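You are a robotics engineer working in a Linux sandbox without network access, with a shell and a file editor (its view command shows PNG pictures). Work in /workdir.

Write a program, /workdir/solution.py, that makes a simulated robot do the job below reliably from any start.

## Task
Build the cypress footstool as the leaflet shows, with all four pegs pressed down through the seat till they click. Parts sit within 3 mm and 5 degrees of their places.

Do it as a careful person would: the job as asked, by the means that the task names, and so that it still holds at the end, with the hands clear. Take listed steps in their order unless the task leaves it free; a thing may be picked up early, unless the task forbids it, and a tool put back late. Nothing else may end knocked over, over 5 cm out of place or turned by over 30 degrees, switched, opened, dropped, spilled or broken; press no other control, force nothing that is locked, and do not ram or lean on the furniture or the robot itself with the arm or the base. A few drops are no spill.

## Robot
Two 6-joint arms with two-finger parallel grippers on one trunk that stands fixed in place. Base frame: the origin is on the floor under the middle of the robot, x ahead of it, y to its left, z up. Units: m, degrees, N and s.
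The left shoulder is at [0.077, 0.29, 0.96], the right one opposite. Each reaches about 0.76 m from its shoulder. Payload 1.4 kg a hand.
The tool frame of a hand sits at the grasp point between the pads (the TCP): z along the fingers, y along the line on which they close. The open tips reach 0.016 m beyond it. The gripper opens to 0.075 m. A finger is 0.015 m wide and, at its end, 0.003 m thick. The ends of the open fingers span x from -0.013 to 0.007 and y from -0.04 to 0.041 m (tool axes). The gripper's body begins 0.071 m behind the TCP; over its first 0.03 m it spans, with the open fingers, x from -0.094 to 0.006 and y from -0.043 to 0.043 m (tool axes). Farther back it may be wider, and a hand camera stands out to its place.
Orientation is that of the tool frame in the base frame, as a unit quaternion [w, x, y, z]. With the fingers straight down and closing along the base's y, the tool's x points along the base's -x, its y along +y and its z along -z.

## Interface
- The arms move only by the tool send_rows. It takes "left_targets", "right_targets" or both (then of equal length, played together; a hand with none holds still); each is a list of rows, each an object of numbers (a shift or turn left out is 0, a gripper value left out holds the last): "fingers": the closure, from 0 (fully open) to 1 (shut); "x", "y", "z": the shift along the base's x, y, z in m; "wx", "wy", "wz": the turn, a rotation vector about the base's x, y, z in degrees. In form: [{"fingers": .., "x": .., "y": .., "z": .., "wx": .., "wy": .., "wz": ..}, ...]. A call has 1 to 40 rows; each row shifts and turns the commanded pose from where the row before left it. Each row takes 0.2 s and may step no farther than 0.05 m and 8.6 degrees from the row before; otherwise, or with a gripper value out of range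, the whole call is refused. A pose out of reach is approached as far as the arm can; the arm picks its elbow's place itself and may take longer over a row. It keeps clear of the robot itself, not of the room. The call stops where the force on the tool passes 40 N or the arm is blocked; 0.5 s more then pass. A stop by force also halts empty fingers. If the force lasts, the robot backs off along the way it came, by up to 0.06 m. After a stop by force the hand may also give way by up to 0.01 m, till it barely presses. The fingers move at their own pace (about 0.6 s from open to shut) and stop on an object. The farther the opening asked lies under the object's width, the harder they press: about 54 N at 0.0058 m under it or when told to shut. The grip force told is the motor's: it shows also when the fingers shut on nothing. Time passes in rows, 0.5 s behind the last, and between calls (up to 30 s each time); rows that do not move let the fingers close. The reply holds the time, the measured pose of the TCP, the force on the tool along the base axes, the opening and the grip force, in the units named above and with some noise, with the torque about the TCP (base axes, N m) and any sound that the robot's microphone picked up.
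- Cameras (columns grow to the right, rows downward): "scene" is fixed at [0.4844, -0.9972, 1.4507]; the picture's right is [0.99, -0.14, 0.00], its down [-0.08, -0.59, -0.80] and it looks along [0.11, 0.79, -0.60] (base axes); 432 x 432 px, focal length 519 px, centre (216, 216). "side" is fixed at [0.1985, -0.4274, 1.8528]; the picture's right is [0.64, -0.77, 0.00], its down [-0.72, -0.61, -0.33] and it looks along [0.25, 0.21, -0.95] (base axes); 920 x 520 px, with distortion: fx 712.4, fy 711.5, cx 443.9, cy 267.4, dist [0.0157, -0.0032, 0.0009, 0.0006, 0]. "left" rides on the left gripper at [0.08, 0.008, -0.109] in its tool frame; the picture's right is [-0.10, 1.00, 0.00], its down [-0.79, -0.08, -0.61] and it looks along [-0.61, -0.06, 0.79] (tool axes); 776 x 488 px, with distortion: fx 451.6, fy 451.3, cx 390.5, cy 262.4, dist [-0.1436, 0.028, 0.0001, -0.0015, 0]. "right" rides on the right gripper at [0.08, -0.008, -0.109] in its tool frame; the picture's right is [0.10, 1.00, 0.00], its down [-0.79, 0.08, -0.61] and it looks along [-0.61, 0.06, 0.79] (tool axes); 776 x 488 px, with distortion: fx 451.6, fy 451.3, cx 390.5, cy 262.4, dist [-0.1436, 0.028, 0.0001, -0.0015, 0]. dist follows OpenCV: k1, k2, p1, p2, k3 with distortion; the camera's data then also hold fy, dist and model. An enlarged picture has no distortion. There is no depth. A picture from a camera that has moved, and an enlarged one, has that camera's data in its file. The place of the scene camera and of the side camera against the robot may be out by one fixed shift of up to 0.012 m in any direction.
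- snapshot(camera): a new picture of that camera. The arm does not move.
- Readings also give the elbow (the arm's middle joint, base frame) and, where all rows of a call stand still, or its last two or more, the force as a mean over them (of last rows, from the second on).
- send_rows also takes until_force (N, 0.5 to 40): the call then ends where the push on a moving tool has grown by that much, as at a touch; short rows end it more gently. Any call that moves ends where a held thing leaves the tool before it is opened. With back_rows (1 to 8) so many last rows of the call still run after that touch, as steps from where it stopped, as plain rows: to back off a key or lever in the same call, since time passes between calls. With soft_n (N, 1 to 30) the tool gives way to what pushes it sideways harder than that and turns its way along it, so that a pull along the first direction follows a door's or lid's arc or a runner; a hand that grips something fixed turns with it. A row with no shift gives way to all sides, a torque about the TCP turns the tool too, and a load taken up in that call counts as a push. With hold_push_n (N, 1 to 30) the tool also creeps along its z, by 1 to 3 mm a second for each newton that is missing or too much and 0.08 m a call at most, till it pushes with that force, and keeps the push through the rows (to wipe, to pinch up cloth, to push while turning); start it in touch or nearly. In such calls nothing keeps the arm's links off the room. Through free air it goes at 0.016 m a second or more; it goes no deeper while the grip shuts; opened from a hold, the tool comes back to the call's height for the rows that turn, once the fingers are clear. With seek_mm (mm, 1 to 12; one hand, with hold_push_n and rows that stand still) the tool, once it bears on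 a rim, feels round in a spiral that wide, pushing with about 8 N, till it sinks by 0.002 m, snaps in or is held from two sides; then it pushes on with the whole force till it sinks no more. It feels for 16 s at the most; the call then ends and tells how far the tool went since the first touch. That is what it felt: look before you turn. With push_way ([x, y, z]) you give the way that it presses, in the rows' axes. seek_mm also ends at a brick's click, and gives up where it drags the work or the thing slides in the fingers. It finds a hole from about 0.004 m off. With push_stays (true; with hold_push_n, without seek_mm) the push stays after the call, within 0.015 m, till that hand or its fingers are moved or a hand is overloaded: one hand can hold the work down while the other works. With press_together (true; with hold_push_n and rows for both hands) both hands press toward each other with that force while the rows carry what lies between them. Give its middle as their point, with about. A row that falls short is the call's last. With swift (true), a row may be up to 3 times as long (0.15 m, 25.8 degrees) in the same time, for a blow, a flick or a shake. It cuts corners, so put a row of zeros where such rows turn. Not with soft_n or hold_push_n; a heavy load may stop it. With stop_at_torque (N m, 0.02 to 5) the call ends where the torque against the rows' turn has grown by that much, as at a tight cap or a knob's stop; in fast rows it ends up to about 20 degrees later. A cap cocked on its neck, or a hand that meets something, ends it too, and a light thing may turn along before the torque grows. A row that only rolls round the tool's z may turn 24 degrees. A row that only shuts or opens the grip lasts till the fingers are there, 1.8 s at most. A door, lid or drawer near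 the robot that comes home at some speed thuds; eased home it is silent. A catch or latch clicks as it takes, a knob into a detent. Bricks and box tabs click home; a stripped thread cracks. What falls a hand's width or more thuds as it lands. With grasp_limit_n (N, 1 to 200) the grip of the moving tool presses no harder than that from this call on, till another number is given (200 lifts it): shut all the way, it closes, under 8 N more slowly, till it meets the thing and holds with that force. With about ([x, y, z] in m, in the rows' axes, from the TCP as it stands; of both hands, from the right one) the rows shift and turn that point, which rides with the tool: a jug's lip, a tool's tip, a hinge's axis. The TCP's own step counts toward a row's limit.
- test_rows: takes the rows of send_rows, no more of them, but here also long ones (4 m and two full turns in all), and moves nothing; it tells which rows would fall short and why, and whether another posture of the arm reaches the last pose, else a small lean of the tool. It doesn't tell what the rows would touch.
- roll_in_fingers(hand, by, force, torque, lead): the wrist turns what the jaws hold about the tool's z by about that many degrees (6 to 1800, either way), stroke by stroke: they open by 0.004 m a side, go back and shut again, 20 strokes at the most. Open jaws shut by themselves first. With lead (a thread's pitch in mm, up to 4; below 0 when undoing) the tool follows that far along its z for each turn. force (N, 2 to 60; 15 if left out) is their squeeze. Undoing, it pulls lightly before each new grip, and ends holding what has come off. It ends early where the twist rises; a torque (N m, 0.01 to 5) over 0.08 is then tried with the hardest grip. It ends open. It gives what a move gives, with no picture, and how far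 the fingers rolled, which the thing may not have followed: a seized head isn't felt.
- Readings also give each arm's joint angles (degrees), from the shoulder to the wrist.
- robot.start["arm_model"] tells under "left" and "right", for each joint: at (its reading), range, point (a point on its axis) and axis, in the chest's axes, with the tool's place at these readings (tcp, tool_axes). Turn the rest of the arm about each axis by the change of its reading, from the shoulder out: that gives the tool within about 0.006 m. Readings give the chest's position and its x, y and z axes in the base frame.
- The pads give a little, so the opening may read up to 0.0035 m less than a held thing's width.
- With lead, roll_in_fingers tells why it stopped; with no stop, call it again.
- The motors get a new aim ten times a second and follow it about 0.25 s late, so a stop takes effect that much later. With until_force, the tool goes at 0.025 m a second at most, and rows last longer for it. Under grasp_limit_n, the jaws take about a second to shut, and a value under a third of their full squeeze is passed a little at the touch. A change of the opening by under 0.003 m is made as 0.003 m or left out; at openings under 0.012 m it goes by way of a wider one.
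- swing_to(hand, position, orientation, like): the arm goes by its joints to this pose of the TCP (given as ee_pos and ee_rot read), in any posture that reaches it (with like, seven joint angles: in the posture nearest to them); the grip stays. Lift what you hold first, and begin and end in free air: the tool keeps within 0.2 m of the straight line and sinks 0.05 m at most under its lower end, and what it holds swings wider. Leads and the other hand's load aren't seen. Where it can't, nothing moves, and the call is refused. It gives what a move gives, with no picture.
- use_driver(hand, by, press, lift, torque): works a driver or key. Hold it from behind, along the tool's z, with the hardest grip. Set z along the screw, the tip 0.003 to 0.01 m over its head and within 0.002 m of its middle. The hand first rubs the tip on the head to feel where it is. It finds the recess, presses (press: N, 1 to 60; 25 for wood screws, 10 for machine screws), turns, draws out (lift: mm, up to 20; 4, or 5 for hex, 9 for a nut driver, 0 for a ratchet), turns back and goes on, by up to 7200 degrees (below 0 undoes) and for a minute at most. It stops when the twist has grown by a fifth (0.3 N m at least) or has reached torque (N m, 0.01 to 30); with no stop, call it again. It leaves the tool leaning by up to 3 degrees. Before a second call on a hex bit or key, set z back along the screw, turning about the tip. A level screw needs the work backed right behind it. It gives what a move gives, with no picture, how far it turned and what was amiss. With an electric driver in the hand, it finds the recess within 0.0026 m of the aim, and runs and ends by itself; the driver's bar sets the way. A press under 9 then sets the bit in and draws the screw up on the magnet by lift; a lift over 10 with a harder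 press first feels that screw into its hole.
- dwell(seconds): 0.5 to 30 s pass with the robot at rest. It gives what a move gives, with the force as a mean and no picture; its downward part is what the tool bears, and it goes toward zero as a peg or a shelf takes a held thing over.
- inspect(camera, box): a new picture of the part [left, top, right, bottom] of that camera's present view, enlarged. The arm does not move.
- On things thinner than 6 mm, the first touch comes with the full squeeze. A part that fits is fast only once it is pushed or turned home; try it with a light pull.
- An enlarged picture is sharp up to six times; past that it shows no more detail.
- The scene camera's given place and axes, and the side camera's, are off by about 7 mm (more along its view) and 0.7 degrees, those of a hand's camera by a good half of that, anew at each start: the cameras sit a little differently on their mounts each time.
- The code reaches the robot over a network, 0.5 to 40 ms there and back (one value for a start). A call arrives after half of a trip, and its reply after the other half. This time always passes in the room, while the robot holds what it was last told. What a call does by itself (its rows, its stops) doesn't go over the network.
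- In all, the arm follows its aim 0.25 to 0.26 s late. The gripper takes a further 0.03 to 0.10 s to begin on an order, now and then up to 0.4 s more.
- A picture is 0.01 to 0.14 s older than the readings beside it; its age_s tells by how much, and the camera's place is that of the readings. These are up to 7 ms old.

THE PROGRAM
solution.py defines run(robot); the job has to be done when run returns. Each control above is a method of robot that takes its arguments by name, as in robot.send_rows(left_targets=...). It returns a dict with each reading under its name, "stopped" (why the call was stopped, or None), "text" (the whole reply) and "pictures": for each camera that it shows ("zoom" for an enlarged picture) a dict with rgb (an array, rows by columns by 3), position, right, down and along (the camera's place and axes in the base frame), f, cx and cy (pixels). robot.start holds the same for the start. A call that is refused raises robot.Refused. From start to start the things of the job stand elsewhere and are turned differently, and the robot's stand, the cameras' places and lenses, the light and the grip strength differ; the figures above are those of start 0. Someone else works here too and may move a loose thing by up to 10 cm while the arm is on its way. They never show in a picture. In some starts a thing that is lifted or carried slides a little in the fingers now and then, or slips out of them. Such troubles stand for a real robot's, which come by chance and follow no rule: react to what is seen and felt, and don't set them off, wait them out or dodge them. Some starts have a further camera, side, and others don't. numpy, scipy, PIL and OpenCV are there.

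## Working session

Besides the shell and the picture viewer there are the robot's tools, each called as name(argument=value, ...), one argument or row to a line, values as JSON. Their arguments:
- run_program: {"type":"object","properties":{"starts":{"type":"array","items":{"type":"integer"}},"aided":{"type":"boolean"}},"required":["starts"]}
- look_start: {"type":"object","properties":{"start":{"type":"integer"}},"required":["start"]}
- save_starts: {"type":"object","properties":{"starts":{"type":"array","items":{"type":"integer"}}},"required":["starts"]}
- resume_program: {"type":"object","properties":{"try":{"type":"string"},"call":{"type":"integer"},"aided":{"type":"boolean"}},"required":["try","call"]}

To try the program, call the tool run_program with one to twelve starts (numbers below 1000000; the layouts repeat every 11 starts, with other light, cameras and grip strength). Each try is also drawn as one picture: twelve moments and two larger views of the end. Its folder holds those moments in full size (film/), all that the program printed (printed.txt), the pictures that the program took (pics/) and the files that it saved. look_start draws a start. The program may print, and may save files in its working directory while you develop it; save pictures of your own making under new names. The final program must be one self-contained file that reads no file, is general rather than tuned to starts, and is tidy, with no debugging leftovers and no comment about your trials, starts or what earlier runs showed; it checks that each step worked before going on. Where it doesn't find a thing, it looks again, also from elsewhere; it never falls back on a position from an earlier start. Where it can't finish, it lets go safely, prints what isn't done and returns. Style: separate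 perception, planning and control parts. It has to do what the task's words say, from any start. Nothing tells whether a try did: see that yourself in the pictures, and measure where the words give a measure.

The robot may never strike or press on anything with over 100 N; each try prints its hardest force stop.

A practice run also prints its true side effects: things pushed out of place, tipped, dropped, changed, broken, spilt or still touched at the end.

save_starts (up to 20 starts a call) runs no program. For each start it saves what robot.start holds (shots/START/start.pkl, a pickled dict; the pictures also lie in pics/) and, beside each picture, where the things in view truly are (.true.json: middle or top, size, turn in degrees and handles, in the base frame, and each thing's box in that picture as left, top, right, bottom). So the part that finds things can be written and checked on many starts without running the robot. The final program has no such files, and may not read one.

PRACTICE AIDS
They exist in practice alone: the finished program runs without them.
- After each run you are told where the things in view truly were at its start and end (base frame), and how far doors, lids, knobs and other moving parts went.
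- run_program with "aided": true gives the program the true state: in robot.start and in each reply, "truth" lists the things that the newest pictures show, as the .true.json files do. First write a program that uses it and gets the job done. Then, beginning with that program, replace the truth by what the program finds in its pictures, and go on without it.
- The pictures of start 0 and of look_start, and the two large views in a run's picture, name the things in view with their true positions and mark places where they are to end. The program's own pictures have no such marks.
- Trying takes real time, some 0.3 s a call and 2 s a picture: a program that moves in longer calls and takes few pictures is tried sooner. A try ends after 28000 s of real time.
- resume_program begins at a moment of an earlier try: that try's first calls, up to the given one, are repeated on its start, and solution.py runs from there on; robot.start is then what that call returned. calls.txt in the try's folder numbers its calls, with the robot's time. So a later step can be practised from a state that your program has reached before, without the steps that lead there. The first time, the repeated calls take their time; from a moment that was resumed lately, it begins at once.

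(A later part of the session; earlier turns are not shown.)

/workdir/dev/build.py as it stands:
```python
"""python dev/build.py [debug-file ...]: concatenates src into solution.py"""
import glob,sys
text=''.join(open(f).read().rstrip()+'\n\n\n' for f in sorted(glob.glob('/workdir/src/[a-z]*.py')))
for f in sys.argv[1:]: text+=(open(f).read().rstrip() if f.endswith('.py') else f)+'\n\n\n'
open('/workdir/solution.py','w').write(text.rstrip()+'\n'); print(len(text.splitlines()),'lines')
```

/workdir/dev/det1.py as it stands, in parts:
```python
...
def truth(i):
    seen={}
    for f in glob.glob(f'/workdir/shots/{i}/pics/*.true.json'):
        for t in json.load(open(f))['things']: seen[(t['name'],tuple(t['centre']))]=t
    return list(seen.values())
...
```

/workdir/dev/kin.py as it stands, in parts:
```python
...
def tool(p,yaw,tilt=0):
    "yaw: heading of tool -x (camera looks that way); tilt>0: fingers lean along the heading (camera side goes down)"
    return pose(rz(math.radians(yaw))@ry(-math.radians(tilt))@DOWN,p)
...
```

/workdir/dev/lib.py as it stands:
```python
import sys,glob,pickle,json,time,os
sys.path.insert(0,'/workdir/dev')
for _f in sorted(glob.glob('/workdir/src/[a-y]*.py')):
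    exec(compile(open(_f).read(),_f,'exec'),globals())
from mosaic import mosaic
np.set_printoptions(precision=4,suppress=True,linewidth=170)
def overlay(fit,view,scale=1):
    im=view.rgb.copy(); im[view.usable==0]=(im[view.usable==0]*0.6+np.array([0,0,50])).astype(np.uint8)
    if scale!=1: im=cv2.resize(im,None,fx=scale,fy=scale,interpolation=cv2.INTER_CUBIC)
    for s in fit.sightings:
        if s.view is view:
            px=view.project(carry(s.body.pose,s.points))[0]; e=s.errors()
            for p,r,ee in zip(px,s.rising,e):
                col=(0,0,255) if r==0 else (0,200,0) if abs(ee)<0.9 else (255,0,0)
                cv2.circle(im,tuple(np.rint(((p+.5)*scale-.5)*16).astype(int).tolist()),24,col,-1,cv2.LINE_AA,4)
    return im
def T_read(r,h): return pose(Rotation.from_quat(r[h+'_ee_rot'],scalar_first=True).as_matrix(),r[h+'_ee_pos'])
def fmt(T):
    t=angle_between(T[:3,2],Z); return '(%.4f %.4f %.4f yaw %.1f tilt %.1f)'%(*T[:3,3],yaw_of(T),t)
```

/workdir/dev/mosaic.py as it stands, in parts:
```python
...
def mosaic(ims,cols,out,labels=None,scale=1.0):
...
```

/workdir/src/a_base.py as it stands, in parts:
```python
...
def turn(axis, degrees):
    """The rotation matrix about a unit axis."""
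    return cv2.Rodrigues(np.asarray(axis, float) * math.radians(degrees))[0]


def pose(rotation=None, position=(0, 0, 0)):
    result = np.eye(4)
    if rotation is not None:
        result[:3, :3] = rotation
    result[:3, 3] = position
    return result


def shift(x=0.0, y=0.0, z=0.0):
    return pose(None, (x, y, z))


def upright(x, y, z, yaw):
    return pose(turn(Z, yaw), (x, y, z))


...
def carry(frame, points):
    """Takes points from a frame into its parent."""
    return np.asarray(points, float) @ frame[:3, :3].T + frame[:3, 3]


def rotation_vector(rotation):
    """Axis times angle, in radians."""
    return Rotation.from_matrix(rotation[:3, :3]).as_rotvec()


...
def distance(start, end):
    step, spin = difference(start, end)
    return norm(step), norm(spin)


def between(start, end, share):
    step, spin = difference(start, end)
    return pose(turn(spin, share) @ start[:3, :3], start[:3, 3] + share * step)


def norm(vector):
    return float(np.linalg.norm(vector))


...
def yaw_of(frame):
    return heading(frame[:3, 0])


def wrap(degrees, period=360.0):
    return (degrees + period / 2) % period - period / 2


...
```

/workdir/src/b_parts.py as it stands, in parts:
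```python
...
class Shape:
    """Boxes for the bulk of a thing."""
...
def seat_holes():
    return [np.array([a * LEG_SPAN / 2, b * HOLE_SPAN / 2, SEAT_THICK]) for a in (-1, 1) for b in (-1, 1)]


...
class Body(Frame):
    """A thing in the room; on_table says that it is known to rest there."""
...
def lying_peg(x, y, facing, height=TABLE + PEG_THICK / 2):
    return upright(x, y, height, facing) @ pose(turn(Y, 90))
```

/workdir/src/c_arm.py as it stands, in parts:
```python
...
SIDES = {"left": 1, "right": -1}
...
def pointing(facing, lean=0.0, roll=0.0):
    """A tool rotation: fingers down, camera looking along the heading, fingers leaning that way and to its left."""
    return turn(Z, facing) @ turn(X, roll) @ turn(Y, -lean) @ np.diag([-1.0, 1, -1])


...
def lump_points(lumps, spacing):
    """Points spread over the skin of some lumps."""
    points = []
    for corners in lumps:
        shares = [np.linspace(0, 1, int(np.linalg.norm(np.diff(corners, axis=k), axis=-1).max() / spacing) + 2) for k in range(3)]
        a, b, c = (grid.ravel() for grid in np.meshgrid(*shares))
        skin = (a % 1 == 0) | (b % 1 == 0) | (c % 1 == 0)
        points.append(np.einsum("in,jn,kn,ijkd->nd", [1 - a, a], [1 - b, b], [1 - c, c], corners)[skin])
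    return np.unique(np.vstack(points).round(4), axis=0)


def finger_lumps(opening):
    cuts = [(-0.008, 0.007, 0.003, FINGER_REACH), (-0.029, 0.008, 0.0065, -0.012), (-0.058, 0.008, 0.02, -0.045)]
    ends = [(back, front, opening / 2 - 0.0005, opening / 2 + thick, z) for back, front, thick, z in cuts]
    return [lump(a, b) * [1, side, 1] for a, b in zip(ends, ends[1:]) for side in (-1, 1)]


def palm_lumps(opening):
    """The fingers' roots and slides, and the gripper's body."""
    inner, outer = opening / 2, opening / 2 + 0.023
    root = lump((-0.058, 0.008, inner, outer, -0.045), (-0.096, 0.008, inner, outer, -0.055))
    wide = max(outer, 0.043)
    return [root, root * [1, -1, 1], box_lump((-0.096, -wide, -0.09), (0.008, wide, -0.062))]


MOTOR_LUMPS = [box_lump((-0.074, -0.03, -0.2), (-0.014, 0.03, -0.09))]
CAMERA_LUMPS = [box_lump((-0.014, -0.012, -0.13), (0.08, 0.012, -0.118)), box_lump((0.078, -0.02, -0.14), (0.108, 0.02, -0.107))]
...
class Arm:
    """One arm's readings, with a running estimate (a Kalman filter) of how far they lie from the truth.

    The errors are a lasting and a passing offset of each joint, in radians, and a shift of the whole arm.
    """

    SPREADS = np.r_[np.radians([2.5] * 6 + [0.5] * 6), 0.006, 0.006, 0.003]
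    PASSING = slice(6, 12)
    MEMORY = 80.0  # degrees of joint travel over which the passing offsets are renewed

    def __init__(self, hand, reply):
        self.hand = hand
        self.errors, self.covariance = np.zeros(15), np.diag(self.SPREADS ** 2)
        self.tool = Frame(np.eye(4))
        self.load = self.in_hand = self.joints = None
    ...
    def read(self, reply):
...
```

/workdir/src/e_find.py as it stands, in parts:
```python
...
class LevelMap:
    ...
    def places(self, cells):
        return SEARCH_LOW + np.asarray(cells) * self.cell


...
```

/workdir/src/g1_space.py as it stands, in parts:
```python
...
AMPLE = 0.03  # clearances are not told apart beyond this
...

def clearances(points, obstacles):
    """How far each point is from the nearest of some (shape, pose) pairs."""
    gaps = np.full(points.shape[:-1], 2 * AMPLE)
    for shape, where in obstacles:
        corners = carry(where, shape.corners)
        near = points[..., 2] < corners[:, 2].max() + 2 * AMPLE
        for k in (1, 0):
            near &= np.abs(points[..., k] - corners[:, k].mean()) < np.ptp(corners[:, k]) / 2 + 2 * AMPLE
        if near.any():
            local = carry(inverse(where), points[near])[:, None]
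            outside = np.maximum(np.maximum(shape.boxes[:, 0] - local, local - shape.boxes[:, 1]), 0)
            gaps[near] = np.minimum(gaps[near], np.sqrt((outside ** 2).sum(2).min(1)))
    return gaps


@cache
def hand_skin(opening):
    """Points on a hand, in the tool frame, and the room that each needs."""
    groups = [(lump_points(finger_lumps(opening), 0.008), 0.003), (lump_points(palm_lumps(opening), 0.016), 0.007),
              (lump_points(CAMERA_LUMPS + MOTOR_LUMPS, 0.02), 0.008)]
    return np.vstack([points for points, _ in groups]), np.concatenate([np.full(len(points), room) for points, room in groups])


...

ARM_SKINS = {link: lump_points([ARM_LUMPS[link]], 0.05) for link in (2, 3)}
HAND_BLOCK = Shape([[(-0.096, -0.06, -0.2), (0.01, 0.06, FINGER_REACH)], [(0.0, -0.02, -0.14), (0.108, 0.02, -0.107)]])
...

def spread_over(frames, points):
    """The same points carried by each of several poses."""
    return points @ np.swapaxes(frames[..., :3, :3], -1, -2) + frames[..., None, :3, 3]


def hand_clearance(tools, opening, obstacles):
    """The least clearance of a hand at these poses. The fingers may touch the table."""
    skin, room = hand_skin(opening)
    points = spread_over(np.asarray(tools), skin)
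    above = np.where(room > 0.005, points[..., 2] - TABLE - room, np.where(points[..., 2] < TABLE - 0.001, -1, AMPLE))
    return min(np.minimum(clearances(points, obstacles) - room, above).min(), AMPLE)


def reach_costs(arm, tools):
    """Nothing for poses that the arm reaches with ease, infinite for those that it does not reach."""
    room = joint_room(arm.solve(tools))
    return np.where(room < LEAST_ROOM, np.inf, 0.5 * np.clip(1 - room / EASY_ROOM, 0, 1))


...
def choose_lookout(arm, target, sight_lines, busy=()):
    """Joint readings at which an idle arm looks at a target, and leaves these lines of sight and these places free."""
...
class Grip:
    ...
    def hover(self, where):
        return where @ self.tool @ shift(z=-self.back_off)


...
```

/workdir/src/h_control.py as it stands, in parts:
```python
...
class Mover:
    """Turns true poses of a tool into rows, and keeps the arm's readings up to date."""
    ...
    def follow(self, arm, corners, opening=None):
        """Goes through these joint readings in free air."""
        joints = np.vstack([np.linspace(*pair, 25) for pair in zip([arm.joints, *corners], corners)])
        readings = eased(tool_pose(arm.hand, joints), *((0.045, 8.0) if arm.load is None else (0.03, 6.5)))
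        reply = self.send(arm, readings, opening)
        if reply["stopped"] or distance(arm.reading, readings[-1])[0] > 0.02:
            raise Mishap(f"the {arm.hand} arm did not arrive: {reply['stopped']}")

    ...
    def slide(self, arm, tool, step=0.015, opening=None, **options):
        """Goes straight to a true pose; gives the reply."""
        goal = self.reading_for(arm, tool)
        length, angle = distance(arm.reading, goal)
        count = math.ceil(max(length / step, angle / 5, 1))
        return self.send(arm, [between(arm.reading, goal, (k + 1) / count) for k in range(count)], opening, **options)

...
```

```bash
cd /workdir && cat > src/g2_moves.py <<'EOF'
# ======================================================================================
# Planning, second part: where to build, and which hand takes what where.
# A layout maps bodies to poses; a site is the pose of the finished stool.
# ======================================================================================

HALF_TURN = pose(turn(Z, 180))
LEG_PLACES = [shift(x=side * LEG_SPAN / 2) for side in (-1, 1)]
RAIL_PLACE = shift(z=LEG_HIGH - LEG_NOTCH_DEEP - RAIL_NOTCH_DEEP)
SEAT_PLACE = shift(z=LEG_HIGH - GROOVE_DEEP)
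HOLE_PLACES = [SEAT_PLACE @ shift(*hole) for hole in seat_holes()]
STOOL = Shape([[(-SEAT_LONG / 2, -SEAT_WIDE / 2, 0), (SEAT_LONG / 2, SEAT_WIDE / 2, SEAT_PLACE[2, 3] + SEAT_THICK)]])

PEG_STARTED = 0.011  # how deep a peg is put into its hole before it is let go
PEG_POSES = np.array([upright(0, 0, PEG_LONG / 2 - PEG_STARTED, yaw) @ pose(turn(X, flip)) for yaw in range(0, 360, 15) for flip in (0, 180)])
LIFT = 0.022
RISE = {LEG: LIFT, RAIL: 0.064, SEAT: 0.02, PEG: 0.028}  # how far above its place in the stool a part is first brought
LEAST_CLEARANCE, EASY_CLEARANCE = 0.001, 0.012
HAND_OVER = 1.2  # the cost of putting a thing down and taking it again


@dataclass
class Step:
    """A part that still has to go into the stool, with the places (in the stool's frame) that would do."""

    body: Body
    places: list

    def goals(self, site):
        """Pairs of a place's number and a pose of the part there."""
        ways = PEG_POSES if self.body.shape is PEG else [np.eye(4), HALF_TURN]
        return [(k, site @ place @ way) for k, place in enumerate(self.places) for way in ways]


@dataclass
class Move:
    """One arm takes a body to a goal: into the stool if place is given, else to a spot on the table."""

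    arm: Arm
    body: Body
    grip: Grip
    goal: np.ndarray
    cost: float
    place: np.ndarray = None


@dataclass
class Drag:
    """One arm hooks its shut fingers into a slot of the seat and draws it over the table."""

    arm: Arm
    body: Body
    hook: np.ndarray  # the tool in the seat's frame
    pull: np.ndarray  # in the seat's frame
    goal: np.ndarray
    cost: float


class NoPlan(Exception):
    pass


def standing(layout, *without):
    return [(body.shape, where) for body, where in layout.items() if body not in without]


def crowding(clearance):
    return np.inf if clearance < LEAST_CLEARANCE else 0.5 * max(0.0, 1 - clearance / EASY_CLEARANCE)


@cache
def grip_tables(shape):
    grips = GRIPS[shape]
    return (np.array([grip.tool for grip in grips]), np.array([grip.hover(np.eye(4)) for grip in grips]),
            np.array([grip.cost for grip in grips]))


def grip_reach(arm, shape, poses, rise):
    """For each pose of a part and each grip, the cost of reaching it there, over it and lifted."""
    tools, hovers, _ = grip_tables(shape)
    poses = np.asarray(poses)
    costs = np.full((len(poses), len(tools)), np.inf)
    at, grip = np.nonzero(poses[:, 2, :3] @ tools[:, :3, 2].T < -0.6)
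    worst = np.zeros(len(at))
    for frames, lift in ((tools, rise), (hovers, 0.0), (tools, 0.0)):
        reached = poses[at] @ frames[grip]
        reached[:, 2, 3] += lift
        worst = np.maximum(worst, reach_costs(arm, reached))
        at, grip, worst = (column[np.isfinite(worst)] for column in (at, grip, worst))
    costs[at, grip] = worst
    return costs


def grip_crowding(grip, where, obstacles):
    return crowding(hand_clearance([where @ grip.tool, grip.hover(where)], grip.opening, obstacles))


def cheapest(costs, extra, tries=60):
    """The index and sum for which costs plus a slowly computed extra is least; (None, infinity) if there is none."""
    best, least = None, np.inf
    for flat in np.argsort(costs, axis=None)[:tries]:
        index = np.unravel_index(flat, costs.shape)
        if costs[index] >= least:
            break
        total = costs[index] + extra(*index)
        if total < least:
            best, least = index, total
    return best, least


def footprints(shape, poses):
    """Points over the outline of a part, on the table, for each of its poses."""
    shares = np.linspace(0, 1, 12)[:, None]
    corners = shape.corners[[0, 2, 6, 4, 0] if shape is not PEG else [0, 1, 3, 2, 0]]
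    points = spread_over(np.asarray(poses), np.vstack([a + shares * (b - a) for a, b in zip(corners, corners[1:])]))
    points[..., 2] = TABLE + 0.004
    return points


def floor_gaps(shape, poses, obstacles):
    """How far a part at each pose stands from the nearest of the obstacles."""
    poses = np.asarray(poses)
    gaps = clearances(footprints(shape, poses), obstacles).min(1)
    for other, where in obstacles:
        if other is PEG:
            local = np.einsum("nij,ni->nj", poses[:, :3, :3], where[:3, 3] - poses[:, :3, 3])
            gaps[((local > shape.low - 0.01) & (local < shape.high + 0.01)).all(1)] = 0
    return gaps


class Planner:
    def __init__(self, arms, table):
        self.arms, self.table = arms, table
        self.spots = {}

    def choose_site(self, layout, parts):
        """The site that needs the fewest and easiest moves, and the legs in the order in which to place them."""
        legs, rail, seat, pegs = parts
        grid = itertools.product(np.arange(0.3, 0.58, 0.02), np.arange(-0.4, 0.41, 0.025), range(0, 180, 15))
        sites = [upright(x, y, TABLE, yaw) for x, y, yaw in grid]
        sites += [layout[leg] @ place for leg in legs if layout[leg][2, 2] > 0.99 for place in LEG_PLACES]
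        sites = np.array(sites)
        fixtures = [(body.shape, where) for body, where in layout.items() if body.shape not in GRIPS]
        sites = sites[self.table.holds(footprints(STOOL, sites), 0.005) & (floor_gaps(STOOL, sites, fixtures) > 0.015)]
        ranked = self._rank(layout, parts, sites)
        outcomes = []
        for site, order in ranked[:30]:
            steps = [Step(leg, [place]) for leg, place in order] + [Step(rail, [RAIL_PLACE]), Step(seat, [SEAT_PLACE])]
            steps = [step for step in steps if not is_at(layout[step.body], site @ step.places[0], 0.001, 0.5)]
            try:
                moves = list(self.plan(layout, site, steps + [Step(peg, HOLE_PLACES) for peg in pegs]))
            except NoPlan:
                continue
            outcomes.append((sum(move.cost for move in moves), site, order))
            if len(outcomes) == 5:
                break
        if not outcomes:
            raise NoPlan("there is no place to build that the arms can serve")
        return min(outcomes, key=lambda outcome: outcome[0])[1:]

    def _rank(self, layout, parts, sites):
        """Sites that differ from each other, with the legs' places, by a rough cost that looks at reach alone."""
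        legs, rail, seat, pegs = parts
        holes = np.stack([[grip_reach(arm, PEG, (sites[:, None] @ hole @ PEG_POSES[::2]).reshape(-1, 4, 4), RISE[PEG])
                           .reshape(len(sites), -1).min(1) for arm in self.arms] for hole in HOLE_PLACES])
        served = np.isfinite(holes.min(1)).all(0)
        sites, holes = sites[served], holes[..., served]
        if len(sites) == 0:
            return []
        takes = [[self._taking(arm, layout, peg, slanted=True).min() for arm in self.arms] for peg in pegs]
        takes = np.minimum(takes, HAND_OVER + 0.2)
        costs = np.min([sum((holes[k] + take[:, None]).min(0) for k, take in zip(order, takes))
                        for order in itertools.permutations(range(4), len(pegs))], 0)

        def rough(body, place):
            takes = np.array([self._taking(arm, layout, body) for arm in self.arms])
            puts = np.array([np.minimum(*[grip_reach(arm, body.shape, sites @ place @ way, RISE[body.shape])
                                          for way in (np.eye(4), HALF_TURN)]) for arm in self.arms])
            puts = puts + grip_tables(body.shape)[2]
            cost = np.minimum((puts + takes[:, None]).min((0, 2)), puts.min((0, 2)) + min(takes.min(), 1.0) + HAND_OVER) + 1
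            return np.where([is_at(layout[body], site @ place, 0.001, 0.5) for site in sites] if body in legs else False, 0, cost)

        by_leg = np.array([[rough(leg, place) for place in LEG_PLACES] for leg in legs])
        pairings = np.array([by_leg[0, 0] + by_leg[1, 1], by_leg[0, 1] + by_leg[1, 0]])
        costs += pairings.min(0) + rough(rail, RAIL_PLACE) + rough(seat, SEAT_PLACE)
        for body in [rail, seat, *pegs]:
            costs += HAND_OVER * (floor_gaps(STOOL, sites, [(body.shape, layout[body])]) < 0.015)
        ranked = []
        for k in np.argsort(costs):
            if not np.isfinite(costs[k]) or len(ranked) == 30:
                break
            if all(norm(sites[k, :2, 3] - site[:2, 3]) > 0.035 or abs(wrap(yaw_of(sites[k]) - yaw_of(site), 180)) > 20 for site, _ in ranked):
                order = list(zip(legs, LEG_PLACES[::-1] if pairings[:, k].argmin() else LEG_PLACES))
                ranked.append((sites[k], sorted(order, key=lambda pair: norm((layout[pair[0]] - sites[k] @ pair[1])[:2, 3]))))
        return ranked

    def plan(self, layout, site, steps):
        """Yields the moves that finish the stool: first those that make room, then the steps in their order."""
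        layout, steps = dict(layout), list(steps)
        for k, step in enumerate(steps):
            if self._in_the_way(layout, site, step.body, steps[:k]):
                yield from self._done(layout, self._set_aside(layout, site, step, steps[:k]))
        while steps:
            choices = steps if steps[0].body.shape is PEG else steps[:1]
            step, move = min(((step, self._direct(layout, site, step)) for step in choices), key=lambda pair: pair[1].cost if pair[1] else np.inf)
            if move is None or move.cost > 1.4 + HAND_OVER:
                detour = self._detour(layout, site, step, [], move.cost if move else np.inf)
                if detour:
                    yield from self._done(layout, detour)
                    move = self._direct(layout, site, step)
            if move is None:
                raise NoPlan(f"no hand can bring the {NAMES[step.body.shape]} to its place")
            yield from self._done(layout, [move])
            steps = [Step(other.body, [place for place in other.places if place is not move.place]) for other in steps if other is not step]

    @staticmethod
    def _done(layout, moves):
        for move in moves:
            yield move
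            layout[move.body] = move.goal

    @staticmethod
    def _built(site, steps):
        """The parts that these steps will have added to the stool."""
        return [(step.body.shape, site @ step.places[0]) for step in steps if step.body.shape is not PEG]

    def _in_the_way(self, layout, site, body, earlier):
        """Whether a body lies where earlier steps put their parts, or could not be taken once they have."""
        built = self._built(site, earlier)
        if not built:
            return False
        shadows = [(shape, pose(where[:3, :3], (*where[:2, 3], TABLE))) for shape, where in built]
        if floor_gaps(body.shape, [layout[body]], shadows)[0] < 0.008:
            return True
        later = {other: where for other, where in layout.items() if other.shape not in GRIPS or other is body}
        return all(np.isinf(self._taking(arm, later, body, built)).all() for arm in self.arms) and \
            any(np.isfinite(self._taking(arm, later, body)).any() for arm in self.arms)

    def _taking(self, arm, layout, body, more=(), slanted=False):
        """For each grip, the cost of taking a body from where it is."""
        grips, where = GRIPS[body.shape], layout[body]
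        costs = grip_reach(arm, body.shape, [where], LIFT)[0]
        obstacles = standing(layout, body) + list(more)
        for k in np.flatnonzero(np.isfinite(costs)):
            upends = abs(grips[k].tool[2, 2]) > 0.6
            costs[k] += grip_crowding(grips[k], where, obstacles) if upends or not slanted else np.inf
        return costs

    def _direct(self, layout, site, step):
        """The best move that takes a part straight into the stool, if there is one."""
        body, grips = step.body, GRIPS[step.body.shape]
        numbers, goals = zip(*step.goals(site))
        obstacles = standing(layout, body)
        puts = np.array([grip_reach(arm, body.shape, goals, RISE[body.shape]) for arm in self.arms])
        takes = np.array([self._taking(arm, layout, body) if np.isfinite(put).any() else put[0] for arm, put in zip(self.arms, puts)])
        costs = puts + takes[:, None] + grip_tables(body.shape)[2] + 1
        best, cost = cheapest(costs, lambda _, goal, grip: grip_crowding(grips[grip], goals[goal], obstacles))
        return best and Move(self.arms[best[0]], body, grips[best[2]], goals[best[1]], cost, step.places[numbers[best[1]]])

    def _set_aside(self, layout, site, step, earlier):
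        moves = self._detour(layout, site, step, self._built(site, earlier), np.inf)
        if not moves:
            raise NoPlan(f"the {NAMES[step.body.shape]} cannot be moved out of the way")
        return moves

    def _spots(self, shape):
        """Poses on the table at which a part may be put down, and what each grip costs each arm there."""
        if shape not in self.spots:
            grid = itertools.product(np.arange(0.28, 0.62, 0.025), np.arange(-0.45, 0.46, 0.03), range(0, 360, 20))
            spots = np.array([lying_peg(x, y, yaw) if shape is PEG else upright(x, y, TABLE, yaw) for x, y, yaw in grid])
            spots = spots[self.table.holds(footprints(shape, spots), 0.03 if shape is PEG else 0.01)]
            self.spots[shape] = spots, np.array([grip_reach(arm, shape, spots, LIFT) for arm in self.arms])
        return self.spots[shape]

    def _detour(self, layout, site, step, built, limit):
        """Moves that leave a part where a hand can take it straight into the stool, once these parts are built."""
        body, grips = step.body, GRIPS[step.body.shape]
        grip_costs = grip_tables(body.shape)[2]
        takes = np.array([self._taking(arm, layout, body) for arm in self.arms]) + grip_costs / 2
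        if body.shape is SEAT and np.isinf(takes).all():
            return self._draw_near(layout, site, step, built)
        goals = [goal for _, goal in step.goals(site)]
        puts = np.array([grip_reach(arm, body.shape, goals, RISE[body.shape]).min(0) for arm in self.arms]) + grip_costs
        spots, reach = self._spots(body.shape)
        others = standing(layout, body)
        downs, ups = reach + takes[:, None], 2 * reach + puts[:, None]
        costs = downs.min((0, 2)) + ups.min((0, 2)) + 0.5 * np.linalg.norm(spots[:, :2, 3] - layout[body][:2, 3], axis=1)
        usable = np.flatnonzero(np.isfinite(costs))
        gaps = floor_gaps(body.shape, spots[usable], others + [(STOOL, site)])
        costs[usable] += np.where(gaps < 0.015, np.inf, 12 * np.maximum(0.045 - gaps, 0))
        chosen = {}

        def crowding_at(spot):
            extra = 0
            for options, obstacles, weight in ((ups, others + built, 2), (downs, others, 1)):
                chosen[spot], cost = cheapest(options[:, spot], lambda _, k: weight * grip_crowding(grips[k], spots[spot], obstacles), 6)
                extra += cost - options[:, spot].min()
                if np.isinf(extra):
                    break
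            return extra

        best, cost = cheapest(costs, crowding_at, 150)
        if best is None or cost + HAND_OVER + 1 >= limit:
            return []
        arm, grip = chosen[best[0]]
        return [Move(self.arms[arm], body, grips[grip], spots[best[0]], HAND_OVER + downs[arm, best[0], grip])]

    def _draw_near(self, layout, site, step, built):
        """Moves that drag the seat to where it can be gripped, after taking away the pegs that lie in its way."""
        seat, where = step.body, layout[step.body]
        options = []
        for arm, (hook, way) in itertools.product(self.arms, seat_hooks()):
            for length in (0.06, 0.09, 0.12):
                goal = where @ shift(*way * length)
                tools = np.array([where @ hook, shift(z=0.03) @ where @ hook, goal @ hook, shift(z=0.03) @ goal @ hook])
                options.append((reach_costs(arm, tools).max() + 3 * length - hook[2, 2], arm, hook, way * length, goal))
        for cost, arm, hook, pull, goal in sorted((option for option in options if np.isfinite(option[0])), key=lambda option: option[0]):
            if (grip_reach(arm, SEAT, [goal], LIFT)[0] + grip_tables(SEAT)[2]).min() > 0.75:
                continue
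            swept = [(SEAT, between(where, goal, share)) for share in (0.35, 0.7, 1.0)]
            blocking = [body for body in layout if body is not seat and floor_gaps(body.shape, [layout[body]], swept)[0] < 0.006]
            if any(body.shape is not PEG for body in blocking) or floor_gaps(SEAT, [goal], built)[0] < 0.02:
                continue
            if hand_clearance([where @ hook, goal @ hook], 0.0, standing(layout, seat)) < EASY_CLEARANCE:
                continue
            moves, cleared = [], dict(layout)
            for peg in blocking:
                cleared.update({Body(SEAT, there): there for _, there in swept})
                moves += self._detour(cleared, site, Step(peg, HOLE_PLACES), [(STOOL, site)], np.inf)
                cleared.update({move.body: move.goal for move in moves})
            if len(moves) == len(blocking):
                return moves + [Drag(arm, seat, hook, pull, goal, cost)]
        return []


@cache
def seat_hooks():
    """Poses of shut fingers in a slot of the seat, each with a way in which they can draw it."""
    hooks = []
    skin, room = hand_skin(0.0)
    middle = (SLOT_INNER + SLOT_OUTER) / 2
    for side, facing, lean in itertools.product((-1, 1), range(0, 360, 30), (0, 12, 24, 34)):
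        for x, way in ((0.0, side * Y), (-0.02, -X), (0.02, X)):
            rotation = pointing(facing, lean)
            hook = pose(rotation, np.array([x, side * middle, SEAT_THICK - 0.009]) - rotation[:, 2] * FINGER_REACH)
            if rotation[:, 2] @ way < 0.1 and (clearances(carry(hook, skin), [(SEAT, np.eye(4))]) >= room).all():
                hooks.append((hook, way))
    return hooks


def is_at(where, wanted, metres, degrees):
    """Whether a board is this near to a pose, either way round."""
    if norm(where[:3, 3] - wanted[:3, 3]) > metres:
        return False
    return min(distance(where, wanted)[1], distance(where, wanted @ HALF_TURN)[1]) <= degrees
EOF
cat > src/f_world.py <<'EOF'
@dataclass
class Table:
    """The part of the table top that is known to be there."""

    low: np.ndarray
    high: np.ndarray

    def holds(self, points, margin):
        return ((points[..., :2] > self.low + margin) & (points[..., :2] < self.high - margin)).all((-1, -2))
EOF
cat > dev/plan1.py <<'EOF'
from det1 import *
BLK={0:(0.375,-0.005),1:(0.365,0.195),2:(0.437,0.26),3:(0.372,0.19),4:(0.43,0.19),5:(0.378,0.19),6:(0.37,0.36),7:(0.382,0.24),8:(0.38,0.315),9:(0.352,0.263),10:(0.332,0.28)}
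EDGE={0:0.295,1:0.285,2:0.345,3:0.295,4:0.335,5:0.285,6:0.295,7:0.285,8:0.30,9:0.275,10:0.25}
def layout_of(i):
    lay={}
    for t in truth(i):
        n=t['name'].split()[-1]; sh={'peg':PEG,'leg':LEG,'rail':RAIL,'seat':SEAT}[n]
        T=lying_peg(*t['centre'][:2],t['yaw']+90) if sh is PEG else upright(*t['centre'][:2],TABLE,t['yaw'])
        b=Body(sh,T); lay[b]=T
    b=Body(BLOCK,upright(*BLK[i],TABLE,90)); lay[b]=b.pose
    return lay
def draw(lay,moves,site):
    im=np.full((300,560,3),255,np.uint8)
    def px(p): return (int((0.7-p[1])/0.0025),int((0.9-p[0])/0.0025))
    def poly(sh,T,c): cv2.polylines(im,[np.array([px(q) for q in footprints(sh,[T])[0]])],True,c,1)
    for b,T in lay.items(): poly(b.shape,T,(0,0,0))
    poly(STOOL,site,(0,160,0))
    cur=dict(lay)
    for m in moves:
        c=(255,0,0) if m.arm.hand=='left' else (0,0,255)
        poly(m.body.shape,m.goal,c); cv2.arrowedLine(im,px(cur[m.body][:3,3]),px(m.goal[:3,3]),c,1,tipLength=0.05); cur[m.body]=m.goal
    return im
def describe(m):
    if isinstance(m,Drag): return '%s drag %.1f'%(m.arm.hand[0],m.cost)
    up=Z if m.body.shape is not PEG else -X
    return '%s %s%s(%d,%.1f)'%(m.arm.hand[0],NAMES[m.body.shape],'' if m.place is not None else '*',round(math.degrees(math.asin(-m.grip.tool[:3,0]@up))),m.cost)
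if __name__=='__main__':
  ims=[]
  for i in (map(int,sys.argv[1:]) if len(sys.argv)>1 else range(11)):
    S=pickle.load(open(f'/workdir/shots/{i}/start.pkl','rb')); arms=[Arm(h,S) for h in SIDES]
    lay=layout_of(i); pts=np.vstack([b.corners for b in lay])
    P=Planner(arms,Table(np.array([EDGE[i],pts[:,1].min()]),np.array([0.8,pts[:,1].max()])))
    of=lambda sh:[b for b in lay if b.shape is sh]
    parts=(of(LEG),of(RAIL)[0],of(SEAT)[0],of(PEG)); t0=time.time()
    try: site,order=P.choose_site(lay,parts)
    except NoPlan as e: print(i,e,time.time()-t0); continue
    t1=time.time()
    steps=[Step(l,[p]) for l,p in order if not is_at(lay[l],site@p,0.001,0.5)]+[Step(parts[1],[RAIL_PLACE]),Step(parts[2],[SEAT_PLACE])]+[Step(p,HOLE_PLACES) for p in parts[3]]
    moves=list(P.plan(lay,site,steps))
    print(i,fmt(site)[:-10],'%.1f+%.1fs'%(t1-t0,time.time()-t1),len(moves),'%.1f'%sum(m.cost for m in moves),' '.join(map(describe,moves)))
    ims.append(draw(lay,moves,site))
  mosaic(ims,3,'view/m1.png',range(len(ims)),1.0)
EOF
python dev/plan1.py
```

```text
0 (0.3800 -0.0250 0.7400 yaw 90.0 29.6+4.0s 12 14.7 l seat*(32,1.3) r leg(12,1.0) r leg(12,1.0) r rail(12,1.0) l seat(32,1.2) l peg(45,1.4) r peg*(0,1.2) r peg(45,1.4) l peg*(28,1.3) l peg(45,1.4) r peg*(0,1.2) r peg(45,1.4)
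1 (0.3800 -0.1250 0.7400 yaw 90.0 98.6+10.7s 12 15.4 l peg*(15,1.2) r peg*(15,1.2) l peg*(28,1.3) r leg(12,1.0) r leg(22,1.4) r rail(0,1.2) l seat(32,1.2) l peg(45,1.4) r peg(45,1.4) r peg(45,1.4) l peg*(0,1.3) l peg(45,1.4)
2 (0.4400 0.0000 0.7400 yaw 90.0 102.8+6.3s 12 15.2 l peg*(28,1.5) r peg*(0,1.2) r peg*(15,1.2) r peg*(45,1.4) r leg(12,1.0) l leg(32,1.2) r rail(22,1.1) l seat(22,1.1) r peg(45,1.4) r peg(45,1.4) r peg(45,1.4) l peg(45,1.4)
3 (0.3800 -0.1500 0.7400 yaw 90.0 33.6+3.9s 10 13.0 l peg*(0,1.2) r peg*(0,1.2) r leg(12,1.0) r leg(22,1.4) r rail(22,1.2) l seat(32,1.2) r peg(45,1.4) r peg(45,1.4) r peg(45,1.4) l peg(45,1.5)
4 there is no place to build that the arms can serve 64.13228344917297
5 (0.4200 -0.2000 0.7400 yaw 0.0 20.2+1.8s 11 14.2 r leg(12,1.1) l leg(32,1.2) r rail(40,1.4) l seat*(22,1.2) r seat(12,1.0) r peg(45,1.4) r peg(45,1.8) l peg*(0,1.2) r peg(45,1.4) l peg*(0,1.2) r peg(45,1.4)
6 (0.4800 -0.0250 0.7400 yaw 90.0 26.2+1.8s 10 12.7 r leg(32,1.2) l leg(22,1.1) r rail(22,1.1) l seat(32,1.2) r peg(45,1.4) l peg(45,1.4) l peg*(0,1.2) l peg(45,1.4) l peg*(0,1.2) r peg(45,1.4)
7 (0.3800 -0.0750 0.7400 yaw 90.0 44.8+7.5s 11 13.6 l peg*(0,1.2) r peg*(15,1.4) r peg*(28,1.3) r leg(12,1.0) l leg(22,1.1) r rail(0,1.0) l seat(22,1.1) l peg(45,1.4) r peg(45,1.4) r peg(45,1.4) l peg(45,1.4)
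8 (0.3800 -0.0250 0.7400 yaw 90.0 38.1+3.2s 10 12.5 l peg*(0,1.2) r leg(12,1.0) l leg(12,1.0) r rail(32,1.3) l seat(32,1.2) r peg(45,1.4) l peg(45,1.4) l peg(45,1.5) l peg*(0,1.2) r peg(45,1.4)
9 (0.4000 -0.2000 0.7400 yaw 90.0 27.9+2.5s 10 13.3 l peg*(28,1.3) r leg(12,1.0) l leg(32,1.2) r rail(0,1.0) l seat(40,1.5) r peg(45,1.4) r peg(45,1.6) l peg(45,1.7) l peg*(0,1.2) r peg(45,1.4)
10 there is no place to build that the arms can serve 51.11230206489563
```

```bash
cd /workdir && python -m cProfile -s tottime dev/plan1.py 7 | head -30 | cut -c1-150
```

```text
7 (0.3800 -0.0750 0.7400 yaw 90.0 41.8+6.3s 11 13.6 l peg*(0,1.2) r peg*(15,1.4) r peg*(28,1.3) r leg(12,1.0) l leg(22,1.1) r rail(0,1.0) l seat(22,1.
         7962625 function calls (7940027 primitive calls) in 49.423 seconds

   Ordered by: internal time

   ncalls  tottime  percall  cumtime  percall filename:lineno(function)
    15371   18.863    0.001   39.132    0.003 g1_space.py:10(clearances)
  1298949    9.693    0.000    9.693    0.000 {method 'reduce' of 'numpy.ufunc' objects}
   204132    3.041    0.000    3.158    0.000 a_base.py:45(carry)
     1907    1.849    0.001    2.151    0.001 c_arm.py:42(solve_joints)
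   289308    1.538    0.000    4.409    0.000 _methods.py:117(_mean)
   289308    1.226    0.000    1.330    0.000 _methods.py:75(_count_reduce_items)
    15211    1.225    0.000    1.326    0.000 g1_space.py:48(spread_over)
    15101    1.105    0.000   39.134    0.003 g1_space.py:53(hand_clearance)
   289308    1.003    0.000    2.614    0.000 _methods.py:234(_ptp)
      635    0.783    0.001    4.091    0.006 g2_moves.py:77(grip_reach)
    61192    0.735    0.000    1.571    0.000 a_base.py:41(inverse)
   289308    0.608    0.000    3.222    0.000 fromnumeric.py:2962(ptp)
   106353    0.605    0.000    0.833    0.000 _twodim_base_impl.py:176(eye)
   105948    0.464    0.000    1.295    0.000 a_base.py:25(pose)
   289308    0.348    0.000    4.758    0.000 {method 'mean' of 'numpy.ndarray' objects}
 4587/129    0.325    0.000   34.790    0.270 g2_moves.py:97(cheapest)
    29275    0.255    0.000    0.255    0.000 {Rodrigues}
   272641    0.223    0.000    0.223    0.000 {built-in method numpy.asarray}
   594633    0.204    0.000    0.204    0.000 {built-in method builtins.issubclass}
    15101    0.190    0.000   39.742    0.003 g2_moves.py:93(grip_crowding)
     1905    0.182    0.000    2.413    0.001 c_arm.py:184(solve)
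   144879    0.178    0.000    0.828    0.000 {method 'any' of 'numpy.ndarray' objects}
   107015    0.174    0.000    0.174    0.000 {built-in method numpy.zeros}
     1905    0.163    0.000    0.660    0.000 c_arm.py:62(joint_room)
```

```bash
cd /workdir && python - <<'EOF'
s=open('src/g1_space.py').read()
a=s.index('def clearances'); b=s.index('@cache\ndef hand_skin')
s=s[:a]+'''def clearances(points, obstacles):
    """How far each point is from the nearest of some (shape, pose) pairs, up to twice what is ample."""
    columns = np.ascontiguousarray(points.reshape(-1, 3).T)
    squares = np.full(columns.shape[1], (2 * AMPLE) ** 2)
    if len(obstacles) and len(squares):
        corners = spread_over(np.array([where for _, where in obstacles]), np.array([shape.corners for shape, _ in obstacles]))
        lows, highs = corners.min(1) - 2 * AMPLE, corners.max(1) + 2 * AMPLE
        for k in np.flatnonzero(((lows < columns.max(1)) & (highs > columns.min(1))).all(1)):
            shape, where = obstacles[k]
            near = np.flatnonzero(((columns > lows[k, :, None]) & (columns < highs[k, :, None])).all(0))
            local = where[:3, :3].T @ (columns[:, near] - where[:3, 3:])
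            outside = np.maximum(np.maximum(shape.boxes[:, 0, :, None] - local, local - shape.boxes[:, 1, :, None]), 0)
            squares[near] = np.minimum(squares[near], (outside ** 2).sum(1).min(0))
    return np.sqrt(squares).reshape(points.shape[:-1])


'''+s[b:]
s=s.replace('''    groups = [(lump_points(finger_lumps(opening), 0.008), 0.003), (lump_points(palm_lumps(opening), 0.016), 0.007),
              (lump_points(CAMERA_LUMPS + MOTOR_LUMPS, 0.02), 0.008)]''','''    groups = [(lump_points(finger_lumps(opening), 0.011), 0.003), (lump_points(palm_lumps(opening), 0.02), 0.007),
              (lump_points(CAMERA_LUMPS + MOTOR_LUMPS, 0.026), 0.008)]''')
s=s.replace('''def spread_over(frames, points):
    """The same points carried by each of several poses."""
    return points @ np.swapaxes(frames[..., :3, :3], -1, -2) + frames[..., None, :3, 3]


''','')
s=s.replace('''ARM_SKINS =''','''HAND_CORNERS = np.array([(x, side * y, z) for x, y, z in ((0.108, 0.02, -0.107), (0.008, 0.04, -0.058), (-0.096, 0.04, -0.058))
                         for side in (-1, 1)])
ARM_SKINS =''')
open('src/g1_space.py','w').write(s)
s=open('src/a_base.py').read()
s=s.replace('''def rotation_vector(''','''def spread_over(frames, points):
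    """The same points carried by each of several poses."""
    return points @ np.swapaxes(frames[..., :3, :3], -1, -2) + frames[..., None, :3, 3]


def rotation_vector(''')
open('src/a_base.py','w').write(s)
s=open('src/c_arm.py').read()
s=s.replace('''    return np.unique(np.vstack(points).round(4), axis=0)''','''    points = np.vstack(points)
    _, kept = np.unique(np.rint(points / spacing), axis=0, return_index=True)
    return np.vstack([points[kept], np.reshape(lumps, (-1, 3))])''')
open('src/c_arm.py','w').write(s)
s=open('src/g2_moves.py').read()
s=s.replace('''        downs, ups = reach + takes[:, None], 2 * reach + puts[:, None]
        costs = downs.min((0, 2)) + ups.min((0, 2)) + 0.5 * np.linalg.norm(spots[:, :2, 3] - layout[body][:2, 3], axis=1)
        usable = np.flatnonzero(np.isfinite(costs))
        gaps = floor_gaps(body.shape, spots[usable], others + [(STOOL, site)])
        costs[usable] += np.where(gaps < 0.015, np.inf, 12 * np.maximum(0.045 - gaps, 0))
''','''        usable = np.flatnonzero(np.isfinite(reach + takes[:, None]).any((0, 2)) & np.isfinite(reach + puts[:, None]).any((0, 2)))
        gaps = floor_gaps(body.shape, spots[usable], others + [(STOOL, site)])
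        spots, reach, gaps = spots[usable[gaps > 0.015]], reach[:, usable[gaps > 0.015]], gaps[gaps > 0.015]
        downs, ups = reach + takes[:, None], 2 * reach + puts[:, None]
        for options, obstacles in ((ups, others + built), (downs, others)):
            spot, grip = np.nonzero(np.isfinite(options).any(0))
            blocked = clearances(spread_over(spots[spot] @ grip_tables(body.shape)[0][grip], HAND_CORNERS), obstacles).min(1) < 0.012
            options[:, spot[blocked], grip[blocked]] = np.inf
        costs = downs.min((0, 2)) + ups.min((0, 2)) + 12 * np.maximum(0.045 - gaps, 0)
        costs += 0.5 * np.linalg.norm(spots[:, :2, 3] - layout[body][:2, 3], axis=1)
''').replace("crowding_at, 150)","crowding_at, 40)")
s=s.replace('''            except NoPlan:
                continue''','''            except NoPlan as e:
                print(fmt(site),e) if os.environ.get('V') else 0
                continue''')
open('src/g2_moves.py','w').write(s)
EOF
python -m cProfile -s tottime dev/plan1.py 7 | head -16 | cut -c1-150; V=1 python dev/plan1.py 4 10 | cut -c1-200 | awk 'NR%4==0'
```

```text
7 (0.3800 -0.1250 0.7400 yaw 90.0 14.8+1.2s 11 13.9 r peg*(15,1.4) l peg*(0,1.2) r leg(12,1.0) l leg(22,1.1) r rail(0,1.0) l seat(32,1.2) l peg(45,1.4
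         2347973 function calls (2327918 primitive calls) in 17.232 seconds

   Ordered by: internal time

   ncalls  tottime  percall  cumtime  percall filename:lineno(function)
     7981    4.167    0.001    6.791    0.001 g1_space.py:10(clearances)
     2138    2.653    0.001    3.099    0.001 c_arm.py:42(solve_joints)
   142913    1.585    0.000    1.585    0.000 {method 'reduce' of 'numpy.ufunc' objects}
      712    1.058    0.001    5.623    0.008 g2_moves.py:77(grip_reach)
    15802    0.875    0.000    0.968    0.000 a_base.py:50(spread_over)
     7650    0.545    0.000    6.494    0.001 g1_space.py:51(hand_clearance)
    29275    0.336    0.000    0.336    0.000 {Rodrigues}
    22943    0.259    0.000    0.259    0.000 {built-in method numpy.array}
     2136    0.248    0.000    3.449    0.002 c_arm.py:186(solve)
    39878    0.241    0.000    0.331    0.000 _twodim_base_impl.py:176(eye)
(0.4200 -0.2500 0.7400 yaw 90.0 tilt 0.0) no hand can bring the seat to its place
(0.4200 0.1750 0.7400 yaw 90.0 tilt 0.0) no hand can bring the seat to its place
(0.5000 -0.1250 0.7400 yaw 150.0 tilt 0.0) no hand can bring the seat to its place
(0.5000 -0.2500 0.7400 yaw 150.0 tilt 0.0) no hand can bring the seat to its place
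(0.5000 -0.1750 0.7400 yaw 45.0 tilt 0.0) no hand can bring the seat to its place
(0.5000 -0.1000 0.7400 yaw 75.0 tilt 0.0) no hand can bring the seat to its place
(0.5400 -0.2500 0.7400 yaw 105.0 tilt 0.0) no hand can bring the seat to its place
(0.3400 -0.1750 0.7400 yaw 90.0 tilt 0.0) no hand can bring the peg to its place
(0.4200 -0.1750 0.7400 yaw 90.0 tilt 0.0) no hand can bring the peg to its place
(0.3800 -0.2250 0.7400 yaw 105.0 tilt 0.0) no hand can bring the peg to its place
(0.4200 -0.0500 0.7400 yaw 90.0 tilt 0.0) no hand can bring the peg to its place
(0.4200 -0.0750 0.7400 yaw 150.0 tilt 0.0) no hand can bring the peg to its place
(0.3400 -0.0500 0.7400 yaw 90.0 tilt 0.0) no hand can bring the peg to its place
(0.3800 0.0500 0.7400 yaw 0.0 tilt 0.0) no hand can bring the peg to its place
(0.3800 -0.2250 0.7400 yaw 75.0 tilt 0.0) no hand can bring the peg to its placeTraceback (most recent call last):
  File "/workdir/dev/plan1.py", line 42, in <module>
    mosaic(ims,3,'view/m1.png',range(len(ims)),1.0)
    ~~~~~~^^^^^^^^^^^^^^^^^^^^^^^^^^^^^^^^^^^^^^^^^
  File "/workdir/dev/mosaic.py", line 4, in mosaic
    h=max(i.shape[0] for i in ims); w=max(i.shape[1] for i in ims); rows=(len(ims)+cols-1)//cols
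ValueError: max() iterable argument is empty
```

```bash
cd /workdir && cat > /tmp/t.py <<'EOF'
import sys; sys.path.insert(0,'/workdir/dev')
from plan1 import *
S=pickle.load(open(f'/workdir/shots/4/start.pkl','rb')); arms=[Arm(h,S) for h in SIDES]
lay=layout_of(4); seat=[b for b in lay if b.shape is SEAT][0]; where=seat.pose
print(len(seat_hooks()))
for hook,way in seat_hooks():
    c=reach_costs(arms[0],np.array([where@hook,shift(z=0.03)@where@hook])).max()
    if np.isfinite(c):
        print(c,way,fmt(where@hook),[ (grip_reach(arms[0], SEAT, [where@shift(*way*L)], LIFT)[0] + grip_tables(SEAT)[2]).min() for L in (0.06,0.09,0.12,0.15,0.18)])
EOF
python /tmp/t.py
```

```text
154
```

```bash
cd /workdir && python - <<'EOF'
s=open('src/g2_moves.py').read()
a=s.index("    middle = (SLOT_INNER + SLOT_OUTER) / 2"); b=s.index("def is_at")
s=s[:a]+'''    slants = [(lean, 0) for lean in (0, 15, 30, 40)] + [(0, side * roll) for roll in (15, 30, 40) for side in (-1, 1)]
    for side, facing, (lean, roll) in itertools.product((-1, 1), range(0, 360, 30), slants):
        rotation = pointing(facing, lean, roll)
        tips = skin @ rotation.T
        tips = tips[tips[:, 2] < tips[:, 2].min() + 0.015]
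        middle = (tips.min(0) + tips.max(0)) / 2
        for x, way in ((0.0, side * Y), (-0.02, -X), (0.02, X)):
            hook = pose(rotation, (x - middle[0], side * (SLOT_INNER + SLOT_OUTER) / 2 - middle[1], SEAT_THICK - 0.012 - tips[:, 2].min()))
            if rotation[:, 2] @ way < 0.1 and (clearances(carry(hook, skin), [(SEAT, np.eye(4))]) >= room).all():
                hooks.append((hook, way))
    return hooks


'''+s[b:]
open('src/g2_moves.py','w').write(s)
EOF
python /tmp/t.py
```

```text
218
0.0 [-0. -1. -0.] (0.6607 0.2080 0.7654 yaw 68.0 tilt 150.0) [np.float64(inf), np.float64(inf), np.float64(0.17142857142857143), np.float64(0.0), np.float64(0.0)]
0.0 [-1. -0. -0.] (0.6682 0.2265 0.7654 yaw 68.0 tilt 150.0) [np.float64(inf), np.float64(inf), np.float64(inf), np.float64(inf), np.float64(inf)]
0.0 [1. 0. 0.] (0.6532 0.1894 0.7654 yaw 68.0 tilt 150.0) [np.float64(inf), np.float64(inf), np.float64(inf), np.float64(inf), np.float64(inf)]
0.0 [-0. -1. -0.] (0.6600 0.2044 0.7654 yaw 98.0 tilt 150.0) [np.float64(inf), np.float64(inf), np.float64(0.17142857142857143), np.float64(0.0), np.float64(0.0)]
0.0 [1. 0. 0.] (0.6526 0.1859 0.7654 yaw 98.0 tilt 150.0) [np.float64(inf), np.float64(inf), np.float64(inf), np.float64(inf), np.float64(inf)]
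0.20832619464203206 [-0. -1. -0.] (0.6602 0.2067 0.7668 yaw 128.0 tilt 140.0) [np.float64(inf), np.float64(inf), np.float64(0.17142857142857143), np.float64(0.0), np.float64(0.0)]
0.0 [-0. -1. -0.] (0.6572 0.1986 0.7668 yaw -172.0 tilt 140.0) [np.float64(inf), np.float64(inf), np.float64(0.17142857142857143), np.float64(0.0), np.float64(0.0)]
0.0 [1. 0. 0.] (0.6497 0.1801 0.7668 yaw -172.0 tilt 140.0) [np.float64(inf), np.float64(inf), np.float64(inf), np.float64(inf), np.float64(inf)]
0.0 [-0. -1. -0.] (0.6570 0.1976 0.7654 yaw -112.0 tilt 150.0) [np.float64(inf), np.float64(inf), np.float64(0.17142857142857143), np.float64(0.0), np.float64(0.0)]
0.0 [-1. -0. -0.] (0.6645 0.2161 0.7654 yaw -112.0 tilt 150.0) [np.float64(inf), np.float64(inf), np.float64(inf), np.float64(inf), np.float64(inf)]
0.0 [1. 0. 0.] (0.6495 0.1791 0.7654 yaw -112.0 tilt 150.0) [np.float64(inf), np.float64(inf), np.float64(inf), np.float64(inf), np.float64(inf)]
```

```bash
cd /workdir && sed -i 's/for length in (0.06, 0.09, 0.12):/for length in (0.06, 0.09, 0.12, 0.15):/' src/g2_moves.py && sed -i 's/0.006, 0.006, 0.003\]/0.008, 0.008, 0.003]/' src/c_arm.py && cat > /tmp/collect.py <<'EOF'
import pickle
def run(robot):
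    arms=[Arm(h,robot.start) for h in SIDES]; mover=Mover(robot); S=robot.start['pictures']
    lines=[(S[c]['position'],(x,y,0.76)) for c in('side','scene') if c in S for x in(0.35,0.5,0.65) for y in (-0.4,-0.2,0,0.2,0.4)]
    for arm in arms:
        if arm.tool.pose[2,3]<0.99: r=mover.slide(arm,pose(arm.tool.pose[:3,:3],(*arm.tool.pose[:2,3],0.99)),0.03)
        q=choose_lookout(arm,np.array([0.47,SIDES[arm.hand]*0.2,0.74]),lines)
        mover.follow(arm,[q])
    r=robot.dwell(seconds=0.5)
    out=dict(start=robot.start,read=r,pics={c:robot.snapshot(camera=c)['pictures'][c] for c in S})
    pickle.dump(out,open('survey.pkl','wb'))
    print(list(S),[fmt for fmt in (arms[0].reading[:3,3],arms[1].reading[:3,3])])
EOF
python dev/build.py /tmp/collect.py
```

```text
1658 lines
```

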